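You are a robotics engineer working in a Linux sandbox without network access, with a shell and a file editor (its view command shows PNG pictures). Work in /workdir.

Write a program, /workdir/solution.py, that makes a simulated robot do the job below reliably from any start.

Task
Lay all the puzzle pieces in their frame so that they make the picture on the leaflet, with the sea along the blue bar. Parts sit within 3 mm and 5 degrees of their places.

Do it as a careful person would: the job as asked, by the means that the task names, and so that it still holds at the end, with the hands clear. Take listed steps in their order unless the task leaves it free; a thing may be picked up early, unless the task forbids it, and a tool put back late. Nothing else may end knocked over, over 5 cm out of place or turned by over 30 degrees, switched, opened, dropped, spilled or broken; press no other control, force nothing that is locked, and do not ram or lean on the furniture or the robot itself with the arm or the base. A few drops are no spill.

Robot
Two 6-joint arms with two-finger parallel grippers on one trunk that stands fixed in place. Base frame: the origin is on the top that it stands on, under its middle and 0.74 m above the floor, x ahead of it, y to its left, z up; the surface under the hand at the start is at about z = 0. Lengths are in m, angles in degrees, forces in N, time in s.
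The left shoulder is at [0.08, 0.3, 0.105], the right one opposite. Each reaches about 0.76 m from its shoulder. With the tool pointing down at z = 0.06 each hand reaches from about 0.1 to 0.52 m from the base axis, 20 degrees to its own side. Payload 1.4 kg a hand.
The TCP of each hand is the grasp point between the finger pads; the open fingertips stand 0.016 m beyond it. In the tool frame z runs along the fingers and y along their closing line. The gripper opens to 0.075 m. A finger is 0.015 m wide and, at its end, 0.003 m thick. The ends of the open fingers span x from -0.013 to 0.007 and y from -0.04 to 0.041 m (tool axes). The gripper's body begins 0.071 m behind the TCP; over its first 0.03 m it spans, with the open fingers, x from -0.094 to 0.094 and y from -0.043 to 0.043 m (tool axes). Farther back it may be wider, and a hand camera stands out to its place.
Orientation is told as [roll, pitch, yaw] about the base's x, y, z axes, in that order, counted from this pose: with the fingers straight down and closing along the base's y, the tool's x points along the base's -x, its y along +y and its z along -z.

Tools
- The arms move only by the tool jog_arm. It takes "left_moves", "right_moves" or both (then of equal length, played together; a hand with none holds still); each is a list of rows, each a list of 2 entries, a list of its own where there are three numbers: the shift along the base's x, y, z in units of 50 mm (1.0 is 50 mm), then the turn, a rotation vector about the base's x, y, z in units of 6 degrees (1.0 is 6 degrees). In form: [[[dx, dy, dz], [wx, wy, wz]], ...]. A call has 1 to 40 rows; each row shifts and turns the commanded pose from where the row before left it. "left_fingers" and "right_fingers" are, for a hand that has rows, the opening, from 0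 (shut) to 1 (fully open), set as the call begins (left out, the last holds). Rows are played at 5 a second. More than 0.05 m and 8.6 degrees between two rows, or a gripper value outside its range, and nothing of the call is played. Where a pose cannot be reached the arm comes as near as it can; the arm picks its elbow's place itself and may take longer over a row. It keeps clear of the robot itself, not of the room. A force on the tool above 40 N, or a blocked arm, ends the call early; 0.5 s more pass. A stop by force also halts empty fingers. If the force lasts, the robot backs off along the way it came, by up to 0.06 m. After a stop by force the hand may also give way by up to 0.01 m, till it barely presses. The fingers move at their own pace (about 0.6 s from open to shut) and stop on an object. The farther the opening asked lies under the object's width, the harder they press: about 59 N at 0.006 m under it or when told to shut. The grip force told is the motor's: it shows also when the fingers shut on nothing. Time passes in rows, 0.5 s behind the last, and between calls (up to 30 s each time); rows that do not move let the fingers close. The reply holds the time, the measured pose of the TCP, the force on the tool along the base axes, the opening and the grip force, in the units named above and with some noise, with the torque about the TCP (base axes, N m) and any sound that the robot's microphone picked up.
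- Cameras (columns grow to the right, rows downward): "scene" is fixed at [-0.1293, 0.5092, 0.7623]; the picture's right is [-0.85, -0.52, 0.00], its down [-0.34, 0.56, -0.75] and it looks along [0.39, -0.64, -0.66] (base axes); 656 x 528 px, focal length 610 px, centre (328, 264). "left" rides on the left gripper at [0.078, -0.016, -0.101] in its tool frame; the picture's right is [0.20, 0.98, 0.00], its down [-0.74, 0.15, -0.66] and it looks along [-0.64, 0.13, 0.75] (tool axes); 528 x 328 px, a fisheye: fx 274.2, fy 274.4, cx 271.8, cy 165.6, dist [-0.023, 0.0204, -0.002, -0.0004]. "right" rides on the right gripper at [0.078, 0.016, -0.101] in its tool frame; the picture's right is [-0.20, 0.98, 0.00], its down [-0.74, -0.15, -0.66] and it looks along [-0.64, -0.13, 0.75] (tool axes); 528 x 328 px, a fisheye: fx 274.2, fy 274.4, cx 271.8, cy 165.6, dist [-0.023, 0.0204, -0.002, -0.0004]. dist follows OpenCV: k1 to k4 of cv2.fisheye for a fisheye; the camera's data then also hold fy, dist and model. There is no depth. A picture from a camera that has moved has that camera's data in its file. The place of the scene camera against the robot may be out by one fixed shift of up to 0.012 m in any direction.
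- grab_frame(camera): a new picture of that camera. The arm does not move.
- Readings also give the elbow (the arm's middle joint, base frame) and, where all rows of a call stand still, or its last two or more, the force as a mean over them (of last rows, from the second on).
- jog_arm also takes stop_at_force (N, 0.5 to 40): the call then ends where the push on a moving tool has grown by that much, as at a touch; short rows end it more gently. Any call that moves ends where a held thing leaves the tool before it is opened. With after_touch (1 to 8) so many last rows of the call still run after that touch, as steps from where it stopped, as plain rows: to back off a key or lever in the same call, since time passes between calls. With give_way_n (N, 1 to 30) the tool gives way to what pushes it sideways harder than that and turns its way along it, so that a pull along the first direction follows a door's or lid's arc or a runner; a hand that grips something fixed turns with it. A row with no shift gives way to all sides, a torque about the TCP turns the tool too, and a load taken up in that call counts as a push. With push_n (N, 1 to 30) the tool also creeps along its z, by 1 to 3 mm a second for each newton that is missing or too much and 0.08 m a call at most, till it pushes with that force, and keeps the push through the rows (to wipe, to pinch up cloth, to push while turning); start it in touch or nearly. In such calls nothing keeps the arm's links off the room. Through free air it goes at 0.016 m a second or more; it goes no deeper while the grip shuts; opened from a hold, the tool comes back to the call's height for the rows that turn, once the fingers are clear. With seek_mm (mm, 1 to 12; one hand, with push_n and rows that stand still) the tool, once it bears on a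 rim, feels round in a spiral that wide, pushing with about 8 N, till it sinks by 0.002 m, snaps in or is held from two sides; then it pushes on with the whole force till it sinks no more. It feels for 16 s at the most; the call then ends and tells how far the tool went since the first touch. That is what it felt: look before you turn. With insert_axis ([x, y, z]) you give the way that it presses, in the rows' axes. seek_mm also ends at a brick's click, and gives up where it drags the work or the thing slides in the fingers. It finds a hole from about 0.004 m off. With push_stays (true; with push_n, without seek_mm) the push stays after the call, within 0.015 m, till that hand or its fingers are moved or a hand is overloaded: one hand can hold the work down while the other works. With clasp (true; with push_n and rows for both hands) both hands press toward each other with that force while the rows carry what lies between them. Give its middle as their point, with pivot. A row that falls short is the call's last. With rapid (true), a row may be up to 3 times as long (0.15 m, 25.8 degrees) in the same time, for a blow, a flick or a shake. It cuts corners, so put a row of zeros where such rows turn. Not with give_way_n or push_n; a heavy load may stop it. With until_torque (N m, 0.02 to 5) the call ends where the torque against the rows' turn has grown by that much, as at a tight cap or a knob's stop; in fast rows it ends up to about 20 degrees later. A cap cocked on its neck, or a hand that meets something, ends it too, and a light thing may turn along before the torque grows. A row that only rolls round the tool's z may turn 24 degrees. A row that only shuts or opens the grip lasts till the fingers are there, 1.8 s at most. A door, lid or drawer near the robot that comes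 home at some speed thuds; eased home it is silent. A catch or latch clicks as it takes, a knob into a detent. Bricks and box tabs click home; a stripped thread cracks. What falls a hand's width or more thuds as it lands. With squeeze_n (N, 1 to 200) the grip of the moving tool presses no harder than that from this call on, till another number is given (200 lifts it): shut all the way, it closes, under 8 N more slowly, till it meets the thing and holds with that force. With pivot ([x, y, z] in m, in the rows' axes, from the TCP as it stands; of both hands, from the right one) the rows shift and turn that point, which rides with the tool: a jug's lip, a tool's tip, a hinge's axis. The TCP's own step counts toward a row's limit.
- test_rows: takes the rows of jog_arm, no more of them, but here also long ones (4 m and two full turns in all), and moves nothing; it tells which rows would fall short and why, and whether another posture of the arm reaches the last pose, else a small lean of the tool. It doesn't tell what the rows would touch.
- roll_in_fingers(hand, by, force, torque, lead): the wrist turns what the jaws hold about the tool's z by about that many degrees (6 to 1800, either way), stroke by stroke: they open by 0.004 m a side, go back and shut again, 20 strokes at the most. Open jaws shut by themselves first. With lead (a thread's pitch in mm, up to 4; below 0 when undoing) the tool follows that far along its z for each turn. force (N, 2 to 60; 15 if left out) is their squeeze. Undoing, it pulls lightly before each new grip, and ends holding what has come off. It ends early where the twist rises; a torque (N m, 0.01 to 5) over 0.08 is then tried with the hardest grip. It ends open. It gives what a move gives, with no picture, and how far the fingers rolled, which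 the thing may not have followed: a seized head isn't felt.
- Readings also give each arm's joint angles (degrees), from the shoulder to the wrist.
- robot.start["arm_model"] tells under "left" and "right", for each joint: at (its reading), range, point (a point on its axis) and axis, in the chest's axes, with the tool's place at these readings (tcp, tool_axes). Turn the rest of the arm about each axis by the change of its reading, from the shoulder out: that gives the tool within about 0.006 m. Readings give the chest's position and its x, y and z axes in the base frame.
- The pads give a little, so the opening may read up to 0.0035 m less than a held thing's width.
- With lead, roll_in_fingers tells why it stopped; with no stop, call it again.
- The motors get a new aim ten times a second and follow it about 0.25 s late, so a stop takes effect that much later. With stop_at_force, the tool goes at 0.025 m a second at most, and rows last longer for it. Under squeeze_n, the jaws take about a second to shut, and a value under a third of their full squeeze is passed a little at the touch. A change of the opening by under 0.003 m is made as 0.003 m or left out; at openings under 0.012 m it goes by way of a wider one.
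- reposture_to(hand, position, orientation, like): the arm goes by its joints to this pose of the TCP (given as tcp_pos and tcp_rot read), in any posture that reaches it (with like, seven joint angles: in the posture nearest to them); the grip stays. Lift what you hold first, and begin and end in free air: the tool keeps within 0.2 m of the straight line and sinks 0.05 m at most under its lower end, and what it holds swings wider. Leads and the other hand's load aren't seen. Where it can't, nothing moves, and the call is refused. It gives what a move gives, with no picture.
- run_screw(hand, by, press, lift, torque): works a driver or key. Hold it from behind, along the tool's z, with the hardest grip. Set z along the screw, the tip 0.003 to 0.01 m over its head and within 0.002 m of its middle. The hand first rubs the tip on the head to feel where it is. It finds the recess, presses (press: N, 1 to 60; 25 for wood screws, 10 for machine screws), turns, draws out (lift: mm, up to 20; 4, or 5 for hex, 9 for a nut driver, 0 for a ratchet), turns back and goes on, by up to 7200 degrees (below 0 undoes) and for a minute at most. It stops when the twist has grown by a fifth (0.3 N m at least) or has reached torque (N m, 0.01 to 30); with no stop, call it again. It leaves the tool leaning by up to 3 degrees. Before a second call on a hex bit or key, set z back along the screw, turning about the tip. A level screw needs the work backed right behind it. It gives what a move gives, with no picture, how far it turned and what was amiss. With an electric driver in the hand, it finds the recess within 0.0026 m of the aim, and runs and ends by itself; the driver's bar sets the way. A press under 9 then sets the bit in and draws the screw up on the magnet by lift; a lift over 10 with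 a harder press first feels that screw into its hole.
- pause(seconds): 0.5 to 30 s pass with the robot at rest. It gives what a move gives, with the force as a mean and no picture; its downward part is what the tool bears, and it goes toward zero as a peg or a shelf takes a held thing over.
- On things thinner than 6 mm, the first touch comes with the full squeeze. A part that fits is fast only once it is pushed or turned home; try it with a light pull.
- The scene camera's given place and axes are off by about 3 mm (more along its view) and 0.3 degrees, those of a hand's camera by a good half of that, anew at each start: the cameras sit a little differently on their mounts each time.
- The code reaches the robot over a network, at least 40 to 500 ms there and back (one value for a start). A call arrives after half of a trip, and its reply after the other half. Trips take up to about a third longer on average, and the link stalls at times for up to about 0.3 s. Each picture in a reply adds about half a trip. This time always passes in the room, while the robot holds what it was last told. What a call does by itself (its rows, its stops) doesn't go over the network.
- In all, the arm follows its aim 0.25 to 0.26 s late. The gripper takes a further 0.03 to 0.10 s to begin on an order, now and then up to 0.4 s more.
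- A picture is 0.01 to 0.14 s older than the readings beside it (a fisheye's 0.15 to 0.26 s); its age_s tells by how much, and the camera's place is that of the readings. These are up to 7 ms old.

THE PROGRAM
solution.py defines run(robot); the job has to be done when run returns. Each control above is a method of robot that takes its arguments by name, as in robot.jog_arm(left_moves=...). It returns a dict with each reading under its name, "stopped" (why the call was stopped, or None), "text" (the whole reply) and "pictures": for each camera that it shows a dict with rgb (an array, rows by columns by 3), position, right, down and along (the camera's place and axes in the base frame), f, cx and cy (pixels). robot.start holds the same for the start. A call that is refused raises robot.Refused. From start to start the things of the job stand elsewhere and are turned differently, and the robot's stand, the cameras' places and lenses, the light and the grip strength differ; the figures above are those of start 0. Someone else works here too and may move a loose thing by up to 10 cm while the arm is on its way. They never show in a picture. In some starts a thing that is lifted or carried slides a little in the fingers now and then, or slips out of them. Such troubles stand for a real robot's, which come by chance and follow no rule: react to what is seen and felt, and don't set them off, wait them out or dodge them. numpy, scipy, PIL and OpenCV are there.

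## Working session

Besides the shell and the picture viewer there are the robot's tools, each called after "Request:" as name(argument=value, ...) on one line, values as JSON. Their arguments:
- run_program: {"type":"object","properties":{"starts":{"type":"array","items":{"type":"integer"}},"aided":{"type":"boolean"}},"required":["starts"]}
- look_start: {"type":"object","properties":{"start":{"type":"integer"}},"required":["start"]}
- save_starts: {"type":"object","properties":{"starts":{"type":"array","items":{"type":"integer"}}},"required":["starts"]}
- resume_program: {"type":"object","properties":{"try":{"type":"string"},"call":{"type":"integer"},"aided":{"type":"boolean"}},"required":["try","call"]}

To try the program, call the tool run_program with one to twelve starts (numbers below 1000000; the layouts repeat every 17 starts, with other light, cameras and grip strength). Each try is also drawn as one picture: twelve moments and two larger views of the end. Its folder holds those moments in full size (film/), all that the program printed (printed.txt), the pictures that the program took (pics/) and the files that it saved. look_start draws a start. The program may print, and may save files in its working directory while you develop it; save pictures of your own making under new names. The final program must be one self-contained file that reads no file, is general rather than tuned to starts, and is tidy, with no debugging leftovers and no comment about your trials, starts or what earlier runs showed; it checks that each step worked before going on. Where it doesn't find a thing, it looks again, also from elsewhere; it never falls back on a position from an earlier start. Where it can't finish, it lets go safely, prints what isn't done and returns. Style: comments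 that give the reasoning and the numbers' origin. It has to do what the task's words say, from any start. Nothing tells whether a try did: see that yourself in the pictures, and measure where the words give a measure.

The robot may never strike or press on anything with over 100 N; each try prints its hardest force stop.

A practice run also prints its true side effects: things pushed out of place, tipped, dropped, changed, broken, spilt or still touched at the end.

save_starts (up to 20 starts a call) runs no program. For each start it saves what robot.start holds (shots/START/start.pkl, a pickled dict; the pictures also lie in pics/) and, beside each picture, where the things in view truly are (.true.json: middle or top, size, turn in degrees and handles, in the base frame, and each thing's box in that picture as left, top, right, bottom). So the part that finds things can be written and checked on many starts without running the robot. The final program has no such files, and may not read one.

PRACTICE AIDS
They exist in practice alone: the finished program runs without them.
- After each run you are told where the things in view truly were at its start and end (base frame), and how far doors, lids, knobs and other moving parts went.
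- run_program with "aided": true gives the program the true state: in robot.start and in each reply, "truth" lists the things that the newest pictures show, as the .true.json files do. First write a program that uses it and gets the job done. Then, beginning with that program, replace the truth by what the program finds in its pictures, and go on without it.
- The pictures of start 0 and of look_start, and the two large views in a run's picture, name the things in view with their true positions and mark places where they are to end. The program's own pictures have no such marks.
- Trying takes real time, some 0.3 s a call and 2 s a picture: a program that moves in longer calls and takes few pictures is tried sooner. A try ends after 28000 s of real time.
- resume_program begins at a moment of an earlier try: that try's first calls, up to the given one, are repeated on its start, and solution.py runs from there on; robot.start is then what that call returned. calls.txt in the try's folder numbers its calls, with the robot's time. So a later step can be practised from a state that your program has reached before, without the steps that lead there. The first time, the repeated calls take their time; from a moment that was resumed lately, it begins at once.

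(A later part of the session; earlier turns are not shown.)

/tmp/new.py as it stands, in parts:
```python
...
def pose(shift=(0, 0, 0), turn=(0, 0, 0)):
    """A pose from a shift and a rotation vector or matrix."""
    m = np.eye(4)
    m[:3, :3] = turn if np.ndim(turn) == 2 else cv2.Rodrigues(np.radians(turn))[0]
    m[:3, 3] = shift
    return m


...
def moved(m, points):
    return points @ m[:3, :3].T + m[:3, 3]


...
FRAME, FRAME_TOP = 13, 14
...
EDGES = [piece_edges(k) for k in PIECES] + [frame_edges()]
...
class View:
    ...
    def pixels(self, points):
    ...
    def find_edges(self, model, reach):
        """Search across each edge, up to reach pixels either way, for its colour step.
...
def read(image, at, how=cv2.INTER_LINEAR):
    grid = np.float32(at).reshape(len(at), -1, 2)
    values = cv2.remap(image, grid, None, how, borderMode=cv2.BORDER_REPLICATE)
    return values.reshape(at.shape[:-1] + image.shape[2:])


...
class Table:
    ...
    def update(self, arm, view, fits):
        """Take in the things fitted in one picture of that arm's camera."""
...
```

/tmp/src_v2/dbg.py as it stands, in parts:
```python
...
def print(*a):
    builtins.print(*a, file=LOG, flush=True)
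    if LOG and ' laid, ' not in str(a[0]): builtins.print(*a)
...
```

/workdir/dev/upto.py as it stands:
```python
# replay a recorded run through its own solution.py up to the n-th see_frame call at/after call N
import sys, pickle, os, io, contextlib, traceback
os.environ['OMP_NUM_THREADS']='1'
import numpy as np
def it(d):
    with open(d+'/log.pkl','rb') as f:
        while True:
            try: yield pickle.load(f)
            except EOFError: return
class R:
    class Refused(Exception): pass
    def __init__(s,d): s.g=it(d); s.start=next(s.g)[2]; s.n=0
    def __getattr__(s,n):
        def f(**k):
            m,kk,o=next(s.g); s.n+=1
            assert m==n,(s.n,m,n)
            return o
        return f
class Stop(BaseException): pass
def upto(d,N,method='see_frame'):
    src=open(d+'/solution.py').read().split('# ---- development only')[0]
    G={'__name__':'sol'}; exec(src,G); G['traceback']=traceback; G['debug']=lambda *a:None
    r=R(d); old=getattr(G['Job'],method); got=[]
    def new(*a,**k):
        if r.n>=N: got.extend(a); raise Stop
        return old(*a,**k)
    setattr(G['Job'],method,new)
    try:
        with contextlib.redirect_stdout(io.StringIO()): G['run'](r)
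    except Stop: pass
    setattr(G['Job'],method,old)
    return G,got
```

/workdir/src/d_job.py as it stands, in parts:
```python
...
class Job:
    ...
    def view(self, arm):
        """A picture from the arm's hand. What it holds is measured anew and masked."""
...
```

```bash
cd /workdir && grep -B7 -A8 "not seen clearly" runs/018_start1031/debug.txt | grep -v " test " | cut -c1-190; echo; grep -v " test \| go \| frame \| trim " runs/018_start1009/debug.txt | awk '/LAY 3/{f=1} f{print} /does not go/{exit}' | cut -c1-170
```

```text
[166 324]   trim [ 0.    0.    0.   -0.19  0.    0.  ] dq [ 0.04  0.03 -0.07  0.03 -0.    0.05]
[167 324]   grip 8 [ 0.02 -0.   -0.04 -0.02  0.02  0.03] [ 0.72  0.03 18.94] 0.96 11.4
[167 324]   frame [ 317.99 -101.86   14.18] [-91.84   0.5    0.58   0.79   0.77] [0.1  0.14 0.2 ]
[167 324]   try 5 height 13.0 top 14.0 miss 0.13 spare 0.79 room 1.28 tilt 1.3 [ 1.37  1.08 13.02  1.86 -0.14 -0.11]
[168 327]   dip 1.35 dq [-0.03 -0.    0.18 -0.02 -0.04 -0.02] lead 2.03
[169 327]   grip 8 [-0.18  0.14  0.42 -0.34 -0.3  -0.04] [ 0.54  0.17 19.37] 1.0 11.5
[169 327]   frame [ 317.56 -101.62   13.66] [-91.88   0.15   0.52   0.71   0.7 ] [0.11 0.14 0.3 ]
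piece 8: the frame is not seen clearly
[172 338]   go l [278.48   8.93 120.  ] err [-2.03  0.21 -0.44  0.32  0.29 -0.25] dq [-0.22  0.09  0.03  0.31 -0.07 -0.03] 
[173 338]   grip 8 [-0.02  0.02 -0.07  0.21  0.52  0.16] [ 0.52  0.19 19.3 ] 0.88 11.5
[173 338]   frame? [ 312.45 -102.86] 267 [0.33 0.92 0.63]
[173 338]   frame [ 312.9  -102.69   15.33] [-91.87   0.64   0.62   0.94   0.91] [0.11 0.15 0.25]
[174 338] LAY 8 left [370.4  -20.86  14.02] q [-52.82  40.64 -20.   -22.86   0.92 -91.79]
[176 343]   go l [370.14 -20.74  75.  ] err [ 1.25 -0.08 -2.99 -0.13  0.51  0.39] dq [ 0.3   0.57 -0.36  0.   -0.48  0.09] 
[177 343]   grip 8 [-0.16  0.01  0.26 -0.07 -0.49  0.17] [ 0.36  0.2  19.56] 0.74 11.5
[177 343]   frame? [ 319.39 -100.82] 270 [0.29 0.76 0.68]
--
[193 414]   trim [ 0.    0.    0.   -0.    0.23 -0.  ] dq [ 0.04  0.    0.03 -0.04 -0.03  0.05]
[194 414]   grip 8 [-0.    0.02  0.04 -0.07  0.06  0.02] [ 1.21  0.29 19.39] 0.93 11.7
[194 414]   frame [315.42 -99.73  14.43] [-91.21   0.49   0.63   0.7    0.71] [0.11 0.13 0.17]
[194 414]   try 8 height 11.6 top 12.4 miss 0.37 spare 0.94 room 1.28 tilt 0.4 [ 0.88  0.91 11.62  1.03 -0.51  0.11]
[195 416]   dip 1.15 dq [-0.    0.06  0.06 -0.07 -0.05 -0.03] lead 2.02
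[196 416]   grip 8 [ 0.37 -0.04 -0.52 -0.15  0.15 -0.02] [ 1.58  0.26 18.87] 0.99 11.7
[196 416]   frame [ 315.45 -100.02   13.34] [-91.55   0.72   0.57   0.66   0.65] [0.12 0.16 0.2 ]
piece 8: the frame is not seen clearly
[199 429]   go l [277.5   10.72 120.  ] err [-0.49  1.18  0.5   0.21  0.01 -0.02] dq [-0.01 -0.13  0.11  0.19  0.11 -0.01] 
[200 429]   grip 8 [-0.28  0.04  0.37  0.34  0.15  0.13] [ 1.3   0.3  19.24] 0.88 11.7
[200 429]   frame? [ 309.01 -100.11] 270 [0.34 0.9  0.63]
[200 429]   frame [311.86 -99.6   14.66] [-91.44   0.69   0.62   0.91   0.85] [0.11 0.15 0.25]
[201 429] LAY 8 left [368.99 -17.79  14.02] q [-51.23  40.86 -20.84 -22.04  -2.77 -92.81]
[203 434]   go l [369.07 -17.39  75.  ] err [ 2.55 -0.31 -2.79 -0.12  0.08  0.24] dq [ 0.28  0.52 -0.25 -0.3  -0.14 -0.04] 
[204 434]   grip 8 [-0.24  0.04  0.36 -0.37 -0.43 -0.01] [ 1.05  0.34 19.6 ] 0.74 11.7
[204 434]   frame? [ 315.62 -101.69] 270 [0.31 0.76 0.7 ]

[71 152] LAY 3 left [210.34 121.85  13.99] q [-47.89   5.17  29.6  -35.53  -2.09   9.57]
[74 158]   grip 3 [-0.24  0.06  0.47  0.34 -0.41  0.43] [ 0.    0.17 23.77] 0.88 11.3
[74 158]   try 0 height 35.1 top 35.5 miss 12.39 spare -10.54 room 0.53 tilt 5.5 [-4.52  4.09 35.08  0.57 -0.28 -0.99]
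[76 163]   grip 3 [ 0.26 -0.06 -0.41  0.05 -0.01 -0.14] [ 0.27  0.12 23.37] 0.96 11.3
[76 163]   try 1 height 11.9 top 12.8 miss 0.46 spare 0.40 room 0.51 tilt 0.5 [ 0.87  1.81 11.88  0.7  -1.27  0.2 ]
[77 166]   dip 2.11 dq [ 0.1  -0.79  0.05 -0.06 -0.04  0.01] lead 1.23
[78 166]   grip 3 [ 0.1   0.04 -0.04  0.03  0.18  0.08] [ 0.36  0.16 23.33] 0.98 11.3
[78 166]   try 2 height 7.6 top 8.0 miss 0.53 spare 0.27 room 0.42 tilt 0.8 [-0.71  0.55  7.64 -0.36 -0.3   0.11]
[79 168]   dip 0.9 dq [ 0.02 -0.35 -0.2   0.06  0.02 -0.02] lead 1.82
[80 168]   grip 3 [ 0.41  0.18 -0.11 -0.61  2.27 -0.05] [ 0.78  0.34 23.21] 0.98 11.3
[80 168]   try 3 height 6.6 top 8.5 miss 0.68 spare 0.12 room 0.35 tilt 3.0 [-0.91  0.55  6.63 -2.01  1.83  0.13]
[80 168]   BLOCKED [0.46 0.35 0.  ]
[81 170]   dip -1.45 dq [-0.03 -0.02 -0.09  0.05  0.08  0.02] lead 1.24
[83 175]   grip 3 [-0.03  0.    0.12  0.06  0.13  0.11] [ 0.74  0.34 23.34] 0.97 11.3
[83 175]   try 4 height 10.0 top 10.7 miss 2.38 spare -1.65 room 0.32 tilt 0.5 [-2.17  0.36 10.02  0.7  -0.75 -0.5 ]
[85 179]   grip 3 [-0.04 -0.04  0.01 -0.15  0.17 -0.12] [ 0.7   0.3  23.35] 0.98 11.3
[85 179]   try 5 height 9.8 top 10.7 miss 0.15 spare 0.28 room 0.33 tilt 0.3 [ 0.08  0.98  9.83  0.74 -1.04 -0.29]
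[86 182]   dip 1.55 dq [ 0.07 -0.8  -0.05  0.   -0.03  0.04] lead 1.23
[87 182]   grip 3 [ 0.11  0.01 -0.05 -0.14  0.49 -0.03] [ 0.82  0.32 23.29] 0.99 11.3
[87 182]   try 6 height 7.9 top 8.0 miss 0.22 spare 0.28 room 0.32 tilt 0.3 [-0.42  0.45  7.85  0.1  -0.21 -0.26]
[88 184]   dip 0.96 dq [ 0.   -0.41 -0.16  0.03  0.03  0.  ] lead 1.83
[89 184]   grip 3 [ 0.45  0.12 -0.09 -0.18  2.38  0.12] [ 1.27  0.44 23.2 ] 0.99 11.6
[89 184]   try 7 height 6.5 top 8.3 miss 0.70 spare -0.14 room 0.28 tilt 2.9 [-0.55  0.47  6.5  -1.89  1.83 -0.41]
[89 184]   BLOCKED [0.89 0.75 0.  ]
[90 186]   dip -1.49 dq [ 0.08  0.14 -0.17  0.21  0.03 -0.1 ] lead 1.24
[92 191]   grip 3 [ 0.11 -0.03 -0.12  0.06  0.42  0.07] [ 1.37  0.4  23.08] 0.97 11.6
[92 191]   try 8 height 10.3 top 10.7 miss 2.47 spare -1.96 room 0.28 tilt 0.2 [-2.02 -0.18 10.27  0.38 -0.45 -0.43]
[94 195]   grip 3 [-0.02 -0.01  0.03  0.06  0.05 -0.02] [ 1.35  0.39 23.11] 0.96 11.6
[94 195]   try 9 height 10.1 top 10.7 miss 0.81 spare -0.19 room 0.28 tilt 0.2 [-0.64  0.71 10.12  0.5  -0.8  -0.46]
[96 200]   grip 3 [ 0.05 -0.04 -0.1   0.04  0.   -0.04] [ 1.4   0.35 23.02] 0.97 11.3
[96 200]   try 10 height 10.4 top 10.8 miss 2.14 spare -1.57 room 0.27 tilt 0.3 [-1.43 -0.31 10.35  0.24 -0.65 -0.25]
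[98 204]   grip 3 [-0.05  0.    0.07  0.   -0.01 -0.01] [ 1.35  0.35 23.08] 0.96 11.3
[98 204]   try 11 height 10.2 top 10.9 miss 0.24 spare 0.20 room 0.29 tilt 0.3 [-0.1   1.11 10.16  0.54 -0.96 -0.49]
[99 207]   dip 1.6 dq [ 0.05 -0.77 -0.02  0.01  0.06  0.07] lead 1.23
[100 207]   grip 3 [ 0.1   0.02 -0.05 -0.1   0.33 -0.1 ] [ 1.45  0.37 23.04] 0.98 11.6
[100 207]   try 12 height 7.8 top 7.9 miss 0.25 spare 0.14 room 0.27 tilt 0.6 [-0.71  0.62  7.79 -0.11 -0.11 -0.37]
[101 209]   dip 0.94 dq [ 0.04 -0.45 -0.38  0.4   0.   -0.03] lead 1.81
[102 209]   grip 3 [-0.01 -0.01 -0.01 -0.03  0.01 -0.07] [ 1.44  0.37 23.02] 0.97 11.6
[102 209]   try 13 height 7.5 top 7.9 miss 0.49 spare 0.09 room 0.27 tilt 1.0 [-0.98  0.65  7.54 -0.41  0.36 -0.29]
[102 209]   BLOCKED [1.07 0.86 0.  ]
[104 213]   grip 3 [ 0.04 -0.   -0.03 -0.01  0.15 -0.02] [ 1.48  0.36 22.99] 0.98 11.6
[105 213] SETDOWN 3 left [256. -60.   8.] q [-65.53  34.01  -8.45 -25.11  -7.03 -92.29]
[108 222]   grip 3 [-0.69  0.07  0.98  0.51 -0.59  0.37] [ 0.79  0.43 23.97] 0.86 11.3
[108 222]   look 9:0.97 5:0.98 off [ 0.51 -0.65  0.45  1.32  1.41 -2.54]
[112 229]   look 3:0.99 5:0.99 off [ 0.59 -0.65  0.45  1.32  1.42 -2.54]
[116 234]   laid? 2 [-1.82 -0.4  -0.06] [0.92 0.84 0.83 0.57 1.08]
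[116 234]   CHECK: not right set() unseen set()
[120 238]   look 2:0.83 4:0.89 off [ 0.34 -0.41  0.25  1.28  1.43 -2.39]
[121 238] PICK 2 left [211.36 177.9   14.61] q [-52.46 -12.3   46.3  -35.13  -1.43 -75.54] lean 0
[123 245]   knob miss [-0.45 -0.74 -0.05] 0.86
[125 248] LAY 2 left [208.99 177.86  13.99] q [-53.59 -13.72  47.64 -36.16  -0.58 -74.13]
[128 251]   grip 2 [ 0.84  0.29 -1.25 -1.19  0.15 -0.53] [ 1.77  0.02 19.7 ] 0.95 11.3
[128 251]   try 0 height 41.7 top 42.5 miss 18.19 spare -17.63 room 0.71 tilt 8.5 [-3.14 -0.87 41.67  0.8  -0.95  0.92]
[130 256]   grip 2 [-0.02 -0.01  0.13 -0.14  0.07  0.01] [ 1.75  0.01 19.83] 0.93 11.3
[130 256]   try 1 height 10.0 top 11.5 miss 1.46 spare -0.53 room 0.94 tilt 0.9 [ 2.99  0.59 10.05  1.6  -1.35 -0.03]
[132 261]   grip 2 [ 0.02 -0.01 -0.01 -0.03  0.06  0.02] [ 1.78 -0.   19.82] 0.94 11.3
[132 261]   try 2 height 10.4 top 11.9 miss 0.69 spare -0.18 room 0.97 tilt 1.0 [ 2.56  2.08 10.43  2.1  -1.02 -0.02]
[134 265]   grip 2 [-0.02  0.03  0.05 -0.04 -0.06 -0.02] [ 1.75  0.02 19.86] 0.95 11.3
[134 265]   try 3 height 10.4 top 11.7 miss 0.55 spare 0.90 room 0.98 tilt 1.0 [ 1.65  1.4  10.39  1.95 -0.87 -0.01]
[135 267]   dip 2.31 dq [ 0.15 -0.05  0.11 -0.09 -0.02 -0.08] lead 1.08
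[136 267]   grip 2 [-0.12  0.01  0.24 -0.2  -0.1  -0.1 ] [ 1.63  0.03 20.1 ] 0.94 11.3
[136 267]   IN after 4 height 3.4 top 4.1 [-0.83 -0.6   3.42  0.79  0.73  0.08]
[139 271]   laid? 2 [-0.65 -0.32  0.11] [ 0.87  0.92  0.91 -0.75 -0.29]
piece 2 laid, 0.7 mm from its place
[143 276]   look 3:1.00 10:0.96 off [ 0.31 -0.41  0.28  1.25  1.46 -2.35]
[144 276] PICK 3 left [250.6  -53.66  17.03] q [-65.61  40.   -19.25 -21.87  -1.46 -31.6 ] lean 0
[146 283]   knob miss [-0.01  1.51 -0.05] 0.95
[148 285] LAY 3 left [208.96 121.92  13.99] q [-40.19   1.17  34.78 -35.69  -2.03  62.28]
[151 292]   grip 3 [ 0.08  0.49 -0.36 -0.43  0.49  0.15] [ 1.32  0.29 20.59] 0.9 11.1
[151 292]   try 0 height 40.4 top 40.8 miss 12.18 spare -11.30 room 0.76 tilt 8.5 [-2.48  1.85 40.42 -0.77 -0.09 -0.13]
[153 298]   grip 3 [ 0.35 -0.13 -0.45 -0.45 -0.05 -0.23] [ 1.66  0.17 20.14] 0.95 11.1
[153 298]   try 1 height 12.1 top 12.8 miss 2.11 spare -0.82 room 0.64 tilt 0.7 [ 1.14 -0.04 12.07  0.96 -0.53 -0.15]
[155 302]   grip 3 [-0.12 -0.01  0.23 -0.08 -0.3  -0.04] [ 1.55  0.15 20.37] 0.96 11.1
[155 302]   try 2 height 11.6 top 12.5 miss 0.42 spare 0.42 room 0.64 tilt 0.9 [ 0.6   2.01 11.63  1.68 -0.18 -0.08]
[156 304]   dip 2.07 dq [ 0.03 -0.69 -0.03  0.04 -0.08 -0.15] lead 1.24
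[157 304]   grip 3 [ 0.1   0.15 -0.24  0.08  0.45  0.27] [ 1.65  0.3  20.13] 0.97 11.1
[157 304]   try 3 height 7.4 top 7.8 miss 0.59 spare 0.45 room 0.61 tilt 0.7 [-0.49  0.55  7.43  0.4   0.38 -0.4 ]
[158 307]   dip 0.86 dq [-0.14 -0.21 -0.47  0.36  0.05  0.03] lead 1.73
[159 307]   grip 3 [-0.14  0.07  0.16 -0.52 -0.51  0.04] [ 1.51  0.37 20.29] 0.95 11.1
[159 307]   try 4 height 6.7 top 7.7 miss 0.62 spare 0.06 room 0.59 tilt 1.6 [-0.51  0.67  6.74  0.32  1.38 -0.44]
[159 307]   BLOCKED [0.24 0.05 0.  ]
[160 309]   dip -1.44 dq [ 0.17 -0.05 -0.06  0.12 -0.06 -0.05] lead 1.25
[162 314]   grip 3 [-0.07  0.02  0.08  0.43 -0.08  0.24] [ 1.44  0.39 20.37] 0.95 11.1
[162 314]   try 5 height 10.9 top 12.3 miss 0.76 spare 0.21 room 0.61 tilt 0.5 [ 1.21  1.32 10.91  1.4  -1.46 -0.3 ]
[164 318]   grip 3 [ 0.05 -0.08 -0.06 -0.21 -0.02 -0.1 ] [ 1.49  0.31 20.31] 0.96 11.1
[164 318]   try 6 height 11.0 top 12.3 miss 0.16 spare 0.25 room 0.58 tilt 0.4 [ 0.85  1.65 11.02  1.49 -1.13 -0.05]
[165 320]   dip 2.0 dq [-0.05 -0.64 -0.31  0.3   0.02  0.02] lead 1.24
[166 320]   grip 3 [ 0.21 -0.01 -0.42 -0.34  0.31  0.08] [ 1.7   0.3  19.89] 0.95 11.1
[166 320]   try 7 height 7.8 top 7.9 miss 0.45 spare 0.23 room 0.60 tilt 0.5 [ 0.32  0.62  7.81  0.14 -0.08 -0.17]
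[167 323]   dip 0.96 dq [ 0.01 -0.54 -0.27  0.2  -0.04 -0.01] lead 1.68
[168 323]   grip 3 [ 0.02  0.05 -0.07 -0.07  0.07  0.06] [ 1.72  0.35 19.82] 0.95 11.1
[168 323]   try 8 height 7.6 top 7.8 miss 0.56 spare 0.17 room 0.58 tilt 1.0 [ 0.32  0.58  7.57 -0.34  0.23 -0.23]
[168 323]   BLOCKED [0.37 0.31 0.  ]
[170 327]   grip 3 [ 0.05 -0.01 -0.15  0.03  0.03  0.14] [ 1.78  0.34 19.67] 0.96 11.1
[170 327]   try 9 height 7.7 top 8.1 miss 0.53 spare 0.16 room 0.54 tilt 1.0 [ 0.14  0.21  7.75 -0.37  0.27 -0.03]
[171 329]   dip 0.94 dq [ 0.17 -0.76 -0.05  0.09  0.   -0.07] lead 1.24
[172 329]   grip 3 [-0.05  0.01  0.06 -0.04 -0.12 -0.01] [ 1.73  0.35 19.73] 0.96 11.1
[172 329]   try 10 height 7.5 top 7.9 miss 0.47 spare 0.23 room 0.55 tilt 1.0 [ 0.13  0.26  7.52 -0.38  0.4  -0.03]
[173 332]   dip 0.88 dq [-0.28 -0.59 -0.12  0.06  0.    0.08] lead 1.8
[174 332]   grip 3 [-0.03  0.05  0.01 -0.15 -0.05 -0.  ] [ 1.7   0.39 19.75] 0.96 11.1
[174 332]   try 11 height 7.4 top 8.0 miss 0.45 spare 0.25 room 0.54 tilt 1.3 [ 0.09  0.26  7.42 -0.54  0.66 -0.03]
[174 332]   BLOCKED [0.52 0.25 0.  ]
[175 334]   dip -1.25 dq [ 0.14  0.08 -0.05  0.1  -0.01 -0.  ] lead 1.25
[177 339]   grip 3 [-0.45  0.02  0.76  0.89 -0.78  0.38] [ 1.25  0.41 20.51] 0.94 11.1
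[178 339] SETDOWN 3 left [276. -48.   8.] q [-65.75  31.71  -3.45 -29.47   0.29 -90.97]
[181 348]   grip 3 [-0.17 -0.03  0.16 -0.14  0.03 -0.05] [ 1.08  0.38 20.67] 0.87 11.1
[181 348]   look 5:0.99 off [ 0.48 -0.18  0.07  1.14  1.44 -2.6 ]
[185 355]   look 3:0.99 5:0.98 off [ 0.53 -0.19  0.08  1.14  1.45 -2.61]
[189 361]   laid? 2 [-0.79 -0.34 -0.09] [ 0.93  0.89  0.9  -0.3   0.11]
[189 361]   CHECK: not right set() unseen set()
[193 369]   look 3:0.99 5:0.99 4:0.94 off [ 0.54 -0.16  0.05  1.14  1.45 -2.58]
[194 369] PICK 3 left [272.94 -38.99  14.93] q [-51.98  31.96  -5.94 -27.06  -1.45  82.56] lean 0
[196 376]   knob miss [ 3.09 -0.15 -1.26] 0.98
[198 381]   knob miss [ 0.98 -1.3  -1.01] 0.97
[200 384] LAY 3 left [210.11 121.03  14.  ] q [-62.    -5.29  40.91 -36.85  -1.51 -85.97]
[203 392]   grip 3 [-0.18  0.17  0.29 -0.03 -0.08  0.22] [ 2.31  0.13 20.28] 0.88 11.6
[203 392]   try 0 height 38.8 top 39.0 miss 10.41 spare -9.15 room 0.77 tilt 7.6 [ 1.19  0.15 38.84  0.08  0.17 -0.78]
[205 398]   grip 3 [ 0.13 -0.04 -0.14 -0.17  0.4  -0.02] [ 2.44  0.09 20.14] 0.97 11.6
[205 398]   try 1 height 11.1 top 12.7 miss 0.92 spare 0.53 room 0.65 tilt 1.1 [ 1.75  0.4  11.09  1.54 -1.76 -0.16]
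[207 402]   grip 3 [ 0.02  0.    0.   -0.06  0.09 -0.  ] [ 2.46  0.09 20.14] 0.96 11.6
[207 402]   try 2 height 11.1 top 12.6 miss 1.41 spare 0.33 room 0.63 tilt 1.2 [ 0.87 -0.02 11.1   1.58 -1.64  0.  ]
[209 406]   grip 3 [-0.02  0.02  0.   -0.02 -0.13 -0.04] [ 2.44  0.11 20.14] 0.97 11.6
[209 406]   try 3 height 11.3 top 13.3 miss 2.03 spare -1.37 room 0.62 tilt 1.2 [ 3.27  1.69 11.34  1.9  -2.25 -0.03]
[211 411]   grip 3 [-0.02  0.    0.05 -0.02 -0.04 -0.01] [ 2.41  0.11 20.19] 0.97 11.6
[211 411]   try 4 height 11.4 top 13.2 miss 0.35 spare 0.09 room 0.62 tilt 1.2 [ 1.37  1.25 11.37  1.84 -1.9   0.12]
[213 415]   grip 3 [-0.01  0.    0.01 -0.02  0.01 -0.02] [ 2.41  0.11 20.21] 0.98 11.6
[213 415]   try 5 height 11.3 top 13.0 miss 0.29 spare 0.11 room 0.62 tilt 1.2 [ 1.37  1.21 11.27  1.79 -1.91  0.16]
[214 418]   dip 2.18 dq [ 0.1   0.14  0.12 -0.03 -0.07 -0.16] lead 1.22
[215 418]   grip 3 [-0.02  0.07 -0.    0.09 -0.17 -0.1 ] [ 2.38  0.18 20.21] 0.94 11.6
[215 418]   IN after 6 height 2.5 top 2.8 [-1.65 -0.35  2.49  0.6   0.1   0.29]
[218 421]   laid? 3 [-1.08 -0.07  0.27] [ 0.9   0.94  0.96 -1.28 -0.51]
piece 3 laid, 1.1 mm from its place
[222 426]   look 4:0.97 off [-0.13  0.03 -0.08  1.12  1.48 -2.33]
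[223 426] PICK 4 left [341.06   8.46  14.04] q [-52.31  29.68  -2.35 -28.4   -1.48 -95.68] lean 0
[225 433]   knob miss [ 0.82  2.1  -1.57] 0.95
[227 435] LAY 4 left [266.35 286.17  14.  ] q [  2.53  -1.92  37.85 -37.42  -1.88  29.53]
[230 444]   grip 4 [-0.19  0.24  0.27 -0.13 -0.38 -0.17] [ 2.18  0.36 19.7 ] 0.92 11.6
[230 444]   try 0 height 40.9 top 41.3 miss 9.42 spare -7.35 room 1.35 tilt 9.2 [ 0.45  4.7  40.88  0.51 -0.43  0.72]
[232 449]   grip 4 [-0.08 -0.    0.21 -0.09 -0.15 -0.06] [ 2.09  0.35 19.91] 0.97 11.6
[232 449]   try 1 height 10.1 top 11.5 miss 2.35 spare -1.28 room 1.35 tilt 0.4 [-1.42  3.7  10.1   2.07  0.3   0.95]
< truncated lines 175-209 >
...19]   dip 1.88 dq [-0.09 -0.09  0.1  -0.11 -0.05 -0.05] lead 1.16
[270 519]   grip 5 [ 0.09 -0.03 -0.1   0.12  0.21  0.03] [ 3.25  0.36 20.95] 0.96 11.1
[270 519]   IN after 8 height 4.5 top 4.7 [-0.76 -0.7   4.54 -0.07  0.28 -0.18]
[273 522]   laid? 5 [-0.56 -0.55 -0.28] [ 0.89  0.98  0.98 -0.79 -0.7 ]
piece 5 laid, 0.8 mm from its place
[277 528]   look 12:1.00 8:0.99 6:0.98 off [-0.22  0.19 -0.25  1.14  1.37 -1.63]
[278 528] PICK 6 left [413.96 572.27  13.04] q [ 31.98  39.69 -18.3  -22.47  -1.37 -94.6 ] lean 0
[280 534]   knob miss [ 1.32  0.94 -2.17] 0.95
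[282 537] LAY 6 left [264.63 174.1   13.98] q [-29.59   5.67  29.93 -37.86  -1.25  11.2 ]
[285 542]   grip 6 [-0.02  0.18 -0.05  0.17  0.31 -0.05] [ 3.05  0.2  18.78] 0.89 11.1
[285 542]   try 0 height 42.4 top 43.0 miss 11.96 spare -10.96 room 0.61 tilt 7.9 [ 3.29 -1.58 42.43 -0.62 -0.63 -0.42]
[287 548]   grip 6 [-0.07  0.02  0.17  0.14 -0.24  0.06] [ 2.98  0.23 18.96] 0.94 11.1
[287 548]   try 1 height 11.5 top 12.6 miss 0.31 spare 0.14 room 0.62 tilt 0.4 [ 0.75  2.04 11.5   1.69 -1.    0.29]
[289 552]   grip 6 [-0.17 -0.01  0.28  0.06 -0.33 -0.08] [ 2.81  0.22 19.24] 0.95 11.1
[289 552]   try 2 height 11.3 top 12.5 miss 0.83 spare 0.51 room 0.61 tilt 0.7 [ 0.34  1.23 11.34  1.76 -1.05  0.37]
[291 557]   grip 6 [ 0.05 -0.   -0.09 -0.04  0.17 -0.06] [ 2.86  0.21 19.15] 0.94 11.1
[291 557]   try 3 height 11.4 top 12.5 miss 0.39 spare 0.50 room 0.61 tilt 0.5 [ 0.45  1.64 11.37  1.7  -1.03  0.05]
[292 559]   dip 1.98 dq [ 0.02 -0.05  0.1  -0.09  0.02  0.  ] lead 1.25
[293 559]   grip 6 [-0.18 -0.01  0.35  0.04 -0.51 -0.08] [ 2.67  0.2  19.5 ] 0.93 11.1
[293 559]   IN after 4 height 3.9 top 4.3 [-0.8  -0.61  3.92  0.6  -0.34  0.11]
[296 563]   laid? 6 [-0.91 -0.65  0.09] [ 0.91  0.98  0.98 -0.69 -0.46]
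piece 6 laid, 1.1 mm from its place
[300 567]   look 8:1.00 7:1.00 off [-0.06  0.21 -0.27  1.14  1.37 -1.59]
[301 567] PICK 7 left [410.73 265.5    4.79] q [ -1.94  29.01   0.75 -30.84  -1.37  30.82] lean 0
[303 574]   knob miss [-1.62 -1.6  -2.72] 0.96
[305 580]   knob miss [-0.33 -0.42 -0.52] 0.99
[307 582] LAY 7 left [265.13 118.74  13.98] q [-47.75  10.87  23.72 -35.45  -1.3  -40.39]
[310 588]   grip 7 [-0.04  0.23 -0.02  0.02  0.07  0.21] [ 1.08  0.25 20.46] 0.92 11.1
[310 588]   try 0 height 39.0 top 39.2 miss 6.70 spare -5.44 room 0.64 tilt 6.8 [ 2.87  0.48 39.01 -0.33 -0.03 -0.52]
[312 593]   grip 7 [ 0.27 -0.06 -0.36  0.12  0.54 -0.05] [ 1.35  0.19 20.1 ] 0.98 11.1
[312 593]   try 1 height 11.7 top 12.4 miss 1.42 spare -0.64 room 0.66 tilt 0.8 [ 2.27  1.18 11.66  0.79 -0.66 -0.42]
[314 598]   grip 7 [-0.1  -0.01  0.11 -0.08 -0.25  0.01] [ 1.25  0.19 20.22] 0.98 11.1
[314 598]   try 2 height 11.8 top 12.5 miss 0.43 spare 0.73 room 0.66 tilt 0.5 [ 0.78  0.86 11.84  0.85 -0.53 -0.43]
[315 600]   dip 1.72 dq [ 0.08 -0.12  0.04 -0.01 -0.06 -0.11] lead 1.37
[316 600]   grip 7 [-0.25  0.12  0.46  0.02 -0.49  0.07] [ 1.    0.31 20.67] 0.93 11.1
[316 600]   IN after 3 height 4.6 top 4.7 [-0.55 -0.56  4.57 -0.15  0.13 -0.5 ]
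[319 604]   laid? 7 [-0.73 -0.52 -0.33] [ 0.93  0.98  0.98 -0.57 -0.16]
piece 7 laid, 0.9 mm from its place
[323 609]   look 8:1.00 11:0.97 off [ 0.02  0.24 -0.28  1.13  1.37 -1.58]
[324 609] PICK 8 left [323.46 453.    11.81] q [ 21.53   9.84  25.31 -36.23  -1.37 -88.53] lean 0
[326 616]   knob miss [1.43 1.26 0.01] 0.99
[328 618] LAY 8 left [320.55 287.56  13.96] q [  5.08   6.27  28.78 -36.12  -0.39  57.16]
[331 625]   grip 8 [-0.26  0.3   0.32 -0.31 -0.14 -0.45] [ 2.84  0.18 21.32] 1.0 11.6
[331 625]   try 0 height 40.1 top 40.6 miss 13.35 spare -12.50 room 0.66 tilt 7.0 [ 0.08 -3.12 40.11 -1.07  0.04  0.17]
[333 630]   grip 8 [ 0.39  0.04 -0.53  0.22  0.41  0.18] [ 3.23  0.21 20.79] 0.99 11.6
[333 630]   try 1 height 11.4 top 12.1 miss 2.40 spare -1.08 room 0.63 tilt 0.4 [ 0.52 -0.47 11.36  1.33 -0.2  -0.41]
[335 634]   grip 8 [-0.09  0.    0.13 -0.15 -0.12 -0.02] [ 3.14  0.22 20.92] 1.0 11.6
[335 634]   try 2 height 11.0 top 11.8 miss 0.53 spare 0.68 room 0.64 tilt 0.3 [-0.15  1.02 11.02  1.51  0.18 -0.06]
[336 637]   dip 1.66 dq [ 0.08 -0.15  0.06 -0.13 -0.02  0.04] lead 1.33
[337 637]   grip 8 [-0.1   0.01  0.2  -0.03 -0.14  0.06] [ 3.04  0.22 21.11] 1.0 11.6
[337 637]   IN after 3 height 4.9 top 5.1 [-0.09 -1.03  4.92  0.18  0.22 -0.12]
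[340 641]   laid? 8 [ 0.   -0.7  -0.26] [0.96 1.   1.   0.11 0.31]
piece 8 laid, 0.7 mm from its place
[344 646]   look 9:1.00 10:0.78 off [ 0.12  0.24 -0.29  1.14  1.34 -1.56]
[345 646] PICK 9 left [ 206.88 -180.24   15.21] q [-63.24  53.09 -38.74 -16.91 -15.27  97.63] lean 14
[347 653]   knob miss [1.56 1.67 2.08] 0.97
[349 656] LAY 9 left [320.96 232.01  13.96] q [-25.    21.12  13.69 -24.67   5.7  -32.55]
[352 662]   grip 9 [-0.27  0.25  0.43  0.23 -0.22  0.58] [ 0.05  0.36 23.19] 0.97 11.6
[352 662]   try 0 height 36.0 top 36.6 miss 2.21 spare -1.43 room 0.64 tilt 6.4 [ 1.73  5.78 35.95  0.28 -1.1  -0.07]
[354 667]   grip 9 [ 0.21 -0.09 -0.23 -0.2   0.14 -0.1 ] [ 0.26  0.27 22.96] 0.98 11.6
[354 667]   try 1 height 10.8 top 11.5 miss 1.89 spare -0.82 room 0.65 tilt 0.3 [-0.92  2.35 10.8   1.26 -0.24 -0.07]
[356 672]   grip 9 [ 0.1  -0.01 -0.1   0.14  0.02  0.07] [ 0.36  0.26 22.86] 0.98 11.6
[356 672]   try 2 height 10.6 top 11.3 miss 0.41 spare 0.58 room 0.67 tilt 0.5 [ 0.47  0.83 10.63  0.64 -0.83 -0.23]
[357 674]   dip 1.51 dq [-0.16 -0.31  0.09 -0.12  0.04  0.08] lead 1.35
[358 674]   grip 9 [ 0.11 -0.06 -0.13 -0.12  0.2  -0.05] [ 0.47  0.2  22.74] 0.97 11.6
[358 674]   try 3 height 5.9 top 6.2 miss 0.55 spare 0.62 room 0.66 tilt 0.3 [-0.27 -0.75  5.91 -0.37 -0.13 -0.22]
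[359 676]   dip 0.38 dq [-0.    0.33 -0.1   0.1   0.   -0.02] lead 1.46
[360 676]   grip 9 [-0.31  0.17  0.31 -0.01 -0.45 -0.01] [ 0.15  0.37 23.05] 0.98 11.6
[360 676]   IN after 4 height 2.8 top 3.3 [-0.56 -1.36  2.82 -0.71 -0.25 -0.19]
[363 680]   laid? 9 [-0.48 -1.47 -0.18] [ 0.88  1.    1.   -1.22 -0.94]
piece 9 laid, 1.6 mm from its place
[367 688]   look 10:0.99 off [ 0.01  0.29 -0.33  1.13  1.33 -1.45]
[368 688] PICK 10 left [ 88.84 -90.35   9.21] q [-73.01  27.11   6.41 -34.99 -15.32  93.02] lean 14
[370 694]   knob miss [ 0.88 -3.09 -1.72] 0.94
[372 696] LAY 10 left [320.92 175.26  13.95] q [-15.67  25.15   8.88 -23.73  -8.94  36.5 ]
[375 702]   grip 10 [-0.3   0.32  0.34 -0.87 -0.83  0.82] [-0.76  0.23 19.28] 0.94 11.1
[375 702]   try 0 height 43.3 top 44.1 miss 6.80 spare -6.44 room 0.40 tilt 6.8 [-2.99  3.72 43.29  0.97  0.75 -0.09]
[377 708]   grip 10 [ 0.19 -0.01 -0.16  0.19  0.76 -0.06] [-0.57  0.22 19.12] 0.99 11.1
[377 708]   try 1 height 12.2 top 12.8 miss 0.56 spare 0.11 room 0.45 tilt 1.1 [-0.3   0.74 12.24  0.37 -0.88  0.06]
[379 712]   grip 10 [ 0.01  0.   -0.02  0.02  0.17  0.  ] [-0.56  0.22 19.1 ] 0.98 11.1
[379 712]   try 2 height 12.0 top 12.8 miss 1.14 spare -0.73 room 0.45 tilt 1.3 [ 0.7   1.92 12.01  0.49 -1.25  0.09]
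[381 717]   grip 10 [ 0.02 -0.01 -0.03  0.01 -0.13  0.1 ] [-0.54  0.22 19.08] 0.97 11.1
[381 717]   try 3 height 12.5 top 13.2 miss 0.88 spare -0.26 room 0.45 tilt 1.1 [-0.13  0.34 12.53  0.28 -1.03 -0.02]
[383 721]   grip 10 [ 0.   -0.   -0.02  0.04 -0.05  0.02] [-0.53  0.22 19.05] 0.99 11.1
[383 721]   try 4 height 12.0 top 12.9 miss 1.17 spare -0.60 room 0.45 tilt 1.1 [ 0.44  2.05 11.99  0.72 -1.14  0.1 ]
[385 726]   grip 10 [ 0.   -0.    0.    0.05 -0.1   0.07] [-0.53  0.22 19.05] 0.99 11.1
[385 726]   try 5 height 12.2 top 13.1 miss 0.51 spare -0.08 room 0.44 tilt 1.0 [ 0.26  1.44 12.18  0.7  -1.12  0.05]
[387 731]   grip 10 [-0.02 -0.    0.04 -0.04 -0.08  0.01] [-0.54  0.22 19.09] 0.99 11.1
[387 731]   try 6 height 12.2 top 13.1 miss 0.27 spare 0.11 room 0.44 tilt 0.9 [ 0.19  1.2  12.23  0.7  -1.05  0.02]
[388 733]   dip 1.79 dq [ 0.01 -0.14 -0.08  0.07 -0.01 -0.06] lead 1.43
[389 733]   grip 10 [ 0.11  0.01 -0.06  0.64  0.28  0.14] [-0.43  0.23 19.04] 0.99 11.1
[389 733]   try 7 height 5.5 top 6.3 miss 0.17 spare 0.12 room 0.47 tilt 1.5 [-0.29 -0.88  5.5  -0.74 -1.37  0.06]
[390 736]   dip 0.32 dq [-0.03 -0.21  0.08 -0.05  0.01  0.01] lead 1.43
[391 736]   grip 10 [-0.02  0.01  0.09 -0.1   0.18 -0.01] [-0.45  0.23 19.13] 0.99 11.1
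[391 736]   try 8 height 4.6 top 5.5 miss 0.17 spare 0.18 room 0.51 tilt 1.6 [-0.34 -1.09  4.63 -1.12 -1.29  0.05]
[391 736]   BLOCKED [-0.32  0.11  0.  ]
[392 738]   dip -1.62 dq [ 0.03 -0.05 -0.06  0.04 -0.06  0.04] lead 1.44
[394 743]   grip 10 [-0.02 -0.01 -0.16 -0.35 -0.48  0.06] [-0.47  0.22 18.97] 0.99 11.1
[394 743]   try 9 height 9.8 top 10.6 miss 1.57 spare -0.68 room 0.50 tilt 1.2 [ 1.09 -0.57  9.82  1.23  0.35  0.04]
[396 747]   grip 10 [-0.04 -0.01  0.05 -0.03 -0.13  0.07] [-0.51  0.22 19.01] 0.98 11.1
[396 747]   try 10 height 9.3 top 10.4 miss 0.28 spare 0.21 room 0.49 tilt 1.4 [-0.21  0.17  9.3   1.55  0.81 -0.11]
[397 750]   dip 1.21 dq [ 0.08 -0.39  0.03  0.   -0.06  0.  ] lead 1.43
[398 750]   grip 10 [-0.01  0.01  0.07  0.26 -0.16  0.03] [-0.52  0.23 19.08] 0.98 11.1
[398 750]   try 11 height 5.7 top 6.6 miss 0.31 spare 0.13 room 0.51 tilt 1.4 [-0.51 -0.91  5.65  1.08  0.85 -0.09]
[399 752]   dip 0.38 dq [-0.08 -0.13  0.06 -0.03  0.02  0.04] lead 1.62
[400 752]   grip 10 [-0.01  0.01  0.16 -0.04  0.38 -0.03] [-0.53  0.23 19.24] 0.99 11.1
[400 752]   IN after 12 height 4.3 top 4.9 [-0.64 -1.35  4.26  0.47  0.81 -0.05]
[403 756]   laid? 10 [-0.67 -1.27  0.07] [ 0.92  0.97  0.97 -0.57  0.52]
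piece 10 laid, 1.4 mm from its place
[407 761]   look 11:0.98 0:0.95 off [ 0.29  0.34 -0.4   1.12  1.28 -1.43]
[408 761] PICK 11 left [212.05 406.    13.27] q [ 29.91  -6.16  41.64 -36.53  -1.28 -17.99] lean 0
[410 769]   knob miss [-0.37  1.18 -0.04] 0.99
[412 771] LAY 11 left [322.3  120.44  13.97] q [-39.45  20.11  11.47 -32.35  -2.17 -38.72]
[415 777]   grip 11 [-0.11  0.08  0.32  0.05  0.46 -0.34] [ 1.09  0.25 21.28] 0.93 11.6
[415 777]   try 0 height 38.7 top 39.1 miss 7.31 spare -6.20 room 0.70 tilt 6.0 [ 2.17 -0.96 38.74 -0.31  0.55 -0.22]
[417 783]   grip 11 [ 0.    0.02 -0.09  0.19 -0.34  0.08] [ 1.1   0.27 21.18] 0.98 11.6
[417 783]   try 1 height 11.8 top 12.4 miss 3.14 spare -1.86 room 0.70 tilt 0.2 [-0.02 -1.87 11.82  0.26 -0.93 -0.  ]
[419 787]   grip 11 [ 0.03 -0.   -0.05  0.05  0.04 -0.01] [ 1.13  0.27 21.13] 0.99 11.6
[419 787]   try 2 height 11.8 top 12.7 miss 0.22 spare 0.10 room 0.66 tilt 0.2 [ 0.9   0.96 11.81  0.94 -1.02  0.01]
[421 792]   grip 11 [ 0.01 -0.    0.01 -0.01  0.04  0.01] [ 1.13  0.26 21.14] 0.98 11.6
[421 792]   try 3 height 11.8 top 12.7 miss 0.32 spare 0.45 room 0.67 tilt 0.2 [ 0.95  0.71 11.78  0.93 -0.99  0.37]
[422 794]   dip 1.55 dq [-0.05 -0.11 -0.03  0.01 -0.01 -0.  ] lead 1.52
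[423 794]   grip 11 [ 0.03 -0.02 -0.01 -0.02 -0.03  0.02] [ 1.16  0.25 21.13] 0.97 11.6
[423 794]   try 4 height 5.2 top 5.3 miss 0.33 spare 0.45 room 0.68 tilt 0.2 [-0.21 -0.73  5.18 -0.03 -0.22  0.33]
[424 797]   dip 0.22 dq [-0.04  0.36 -0.02  0.07  0.    0.12] lead 1.52
[425 797]   grip 11 [ 0.02  0.08 -0.03 -0.38  0.13 -0.26] [ 1.18  0.33 21.1 ] 0.99 11.6
[425 797]   IN after 5 height 1.9 top 2.2 [-0.93 -1.42  1.92 -0.14  0.38  0.62]
[428 801]   laid? 11 [-0.72 -1.33  0.32] [0.96 0.98 0.97 0.06 0.33]
piece 11 laid, 1.5 mm from its place
[432 812]   look 0:0.98 off [ 0.14  0.34 -0.41  1.12  1.29 -1.41]
[433 812] PICK 0 left [209.67 590.41  15.82] q [ 70.47  15.77  16.91 -33.73  -1.29  80.85] lean 0
[435 818]   knob miss [ 1.2  -0.05  0.64] 0.96
[437 820] LAY 0 left [208.12 286.7   13.96] q [  9.59 -17.69  50.57 -32.45  -1.94  52.23]
[440 828]   grip 0 [-0.12  0.26  0.09 -0.06 -0.34 -0.17] [ 2.28  0.1  21.72] 0.93 11.6
[440 828]   try 0 height 39.5 top 39.9 miss 21.81 spare -20.56 room 0.46 tilt 11.2 [ 0.75 -1.85 39.48  0.43 -0.44 -0.13]
[442 833]   grip 0 [ 0.14  0.01 -0.1   0.2   0.32  0.04] [ 2.42  0.12 21.62] 0.95 11.6
[442 833]   try 1 height 10.5 top 12.0 miss 2.17 spare -1.32 room 0.46 tilt 0.8 [-1.2   0.42 10.46  2.2  -0.1  -0.13]
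[444 838]   grip 0 [-0.04  0.01  0.08 -0.02 -0.06  0.04] [ 2.38  0.13 21.69] 0.96 11.6
[444 838]   try 2 height 10.4 top 12.2 miss 0.64 spare 0.27 room 0.46 tilt 0.8 [-0.6   1.92 10.41  2.53 -0.24 -0.15]
[446 843]   grip 0 [-0.02  0.01  0.03 -0.09  0.   -0.01] [ 2.36  0.13 21.72] 0.95 11.6
[446 843]   try 3 height 10.3 top 12.1 miss 0.33 spare 0.29 room 0.46 tilt 0.7 [-0.71  2.17 10.34  2.5  -0.16 -0.13]
[447 845]   dip 3.27 dq [ 0.16 -0.36  0.14 -0.2  -0.04 -0.01] lead 0.92
[448 845]   grip 0 [-0.05  0.01  0.13  0.   -0.23  0.  ] [ 2.31  0.14 21.85] 0.94 11.6
[448 845]   IN after 4 height 3.6 top 3.8 [-0.15 -1.03  3.59  0.05 -0.47 -0.13]
[451 849]   laid? 0 [-0.52 -0.99  0.07] [0.91 0.93 0.97 1.09 1.55]
piece 0 laid, 1.1 mm from its place
[455 856]   look 12:1.00 off [ 0.2   0.32 -0.39  1.12  1.26 -1.45]
[456 856] PICK 12 left [323.47 564.74  13.14] q [ 51.93  24.32   5.74 -31.11  -1.26  89.51] lean 0
[458 862]   knob miss [ 1.07 -0.95 -0.06] 1.0
[460 865] LAY 12 left [293.7  147.89  13.95] q [-42.96   6.24  29.09 -36.56  -0.75 -75.2 ]
[464 876]   grip 12 [-0.33  0.4   0.61  0.1  -0.13  0.  ] [ 2.14  0.34 21.55] 1.0 11.1
[464 876]   try 0 height 39.3 top 39.4 miss 6.50 spare -5.55 room 0.79 tilt 6.7 [   2.54   -0.07   39.28   -0.37    0.52 -170.2 ]
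[466 881]   grip 12 [-0.04 -0.04  0.15  0.07 -0.05  0.  ] [ 2.09  0.3  21.7 ] 0.92 11.1
[466 881]   try 1 height 10.4 top 10.7 miss 1.20 spare 0.03 room 0.78 tilt 0.4 [  -0.59    0.12   10.37    1.28    1.4  -170.19]
[468 886]   grip 12 [-0.09  0.03  0.15  0.09 -0.06  0.  ] [ 2.    0.33 21.85] 0.92 11.1
[468 886]   try 2 height 10.1 top 10.4 miss 0.21 spare 0.49 room 0.78 tilt 0.3 [   0.33    0.16   10.09    1.6     1.18 -170.2 ]
[469 889]   dip 1.29 dq [ 0.2   0.03 -0.03  0.02 -0.13 -0.13] lead 1.38
[470 889]   grip 12 [ 0.01  0.01  0.01  0.13 -0.08  0.  ] [ 2.02  0.34 21.86] 0.96 11.1
[470 889]   IN after 3 height 4.8 top 4.9 [  -0.82   -1.13    4.82    0.35   -0.21 -170.2 ]
[473 892]   laid? 12 [-0.62 -1.16 -0.  ] [ 0.76  1.    0.97 -2.99 -2.9 ]
piece 12 laid, 1.3 mm from its place
[477 896]   laid? 0 [-0.66 -0.62 -0.24] [ 0.95  0.99  0.98 -2.66 -2.11]
[477 896]   laid? 1 [-0.92 -0.72  0.11] [ 0.94  0.76  0.78 -2.12 -1.21]
[477 896]   laid? 2 [-0.85 -0.51  0.19] [ 0.5   0.74  0.74 -0.22  1.48]
[477 896]   laid? 5 [-0.76 -1.19 -0.34] [ 0.95  0.96  0.97 -2.74 -2.36]
[477 896]   laid? 6 [-0.98 -1.21  0.34] [ 0.74  0.94  0.96 -1.79 -1.28]
[477 896]   laid? 7 [-0.73 -1.12 -0.57] [ 0.71  0.89  0.94 -1.36 -0.94]
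[477 896]   laid? 9 [-0.44 -1.49 -0.1 ] [ 0.78  1.    1.   -1.23 -0.03]
[477 896]   laid? 10 [-0.84 -1.23  0.19] [ 0.88  0.9   0.91 -0.85  0.47]
[477 896]   laid? 11 [-0.89 -1.09  0.42] [0.93 0.92 0.9  0.84 1.73]
[477 896]   laid? 12 [-0.76 -1.06 -0.  ] [ 0.79  0.76  0.97 -1.5  -1.49]
[481 902]   laid? 8 [-0.13 -0.66 -0.31] [ 0.96  0.98  1.   -1.32 -0.62]
[481 902]   laid? 4 [-0.15 -0.76 -0.27] [ 0.81  0.93  0.94 -1.38 -0.47]
[485 907]   laid? 3 [-0.96 -0.12  0.23] [ 0.93  0.94  0.94 -2.55 -1.46]
[485 907]   CHECK: not right set() unseen set()
the puzzle is laid
real 1139 cpu 76 calls 487 clock 917.5
```

```bash
cd /workdir && cat > /tmp/t4.py <<'EOF'
import sys; sys.path.insert(0,'dev')
from upto import *
import cv2
np.set_printoptions(precision=2,suppress=True,linewidth=200)
G,(job,arm,view)=upto(sys.argv[1],int(sys.argv[2]))
globals().update({k:v for k,v in G.items() if not k.startswith('__')})
places={FRAME:np.eye(4),**job.laid}
fit=view.fit(job.table[FRAME],places,(6,6,6,2,2,3),(10,6,3)); fit=view.fit(fit.pose,places,(3,3,3,1,1,1),(3,2),loose=True)
print(fit.score,fit.seen,fit.found)
im=cv2.resize(view.lens['rgb'],None,fx=3,fy=3,interpolation=cv2.INTER_CUBIC).copy()
for k,m in fit.places.items():
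    P=fit.pose@m; mod=EDGES[k]._replace(points=moved(P,EDGES[k].points),ways=EDGES[k].ways@P[:3,:3].T)
    t,n,q=view.find_edges(mod,2); at=view.pixels(mod.points); ok=(q>.25)&(abs(((at-t)*n).sum(1))<.8); seen=read(view.hidden,at,0)==0
    for p,o,s in zip(at,ok,seen):
        if s: cv2.circle(im,(int(p[0]*3+1),int(p[1]*3+1)),1,(0,255,0) if o else (255,0,0),-1)
cv2.imwrite('/tmp/m.png',im[...,::-1])
EOF
python3 /tmp/t4.py runs/018_start1031 196
```

```text
0.6489151873767258 {13: np.float64(0.5709302325581396), 1: np.float64(0.04310344827586207), 3: np.float64(0.0), 5: np.float64(0.018404907975460124), 7: np.float64(0.0)} {13: np.float64(0.6558044806517311), 1: np.float64(0.4), 3: np.float64(0.0), 5: np.float64(0.5), 7: np.float64(0.0)}
```

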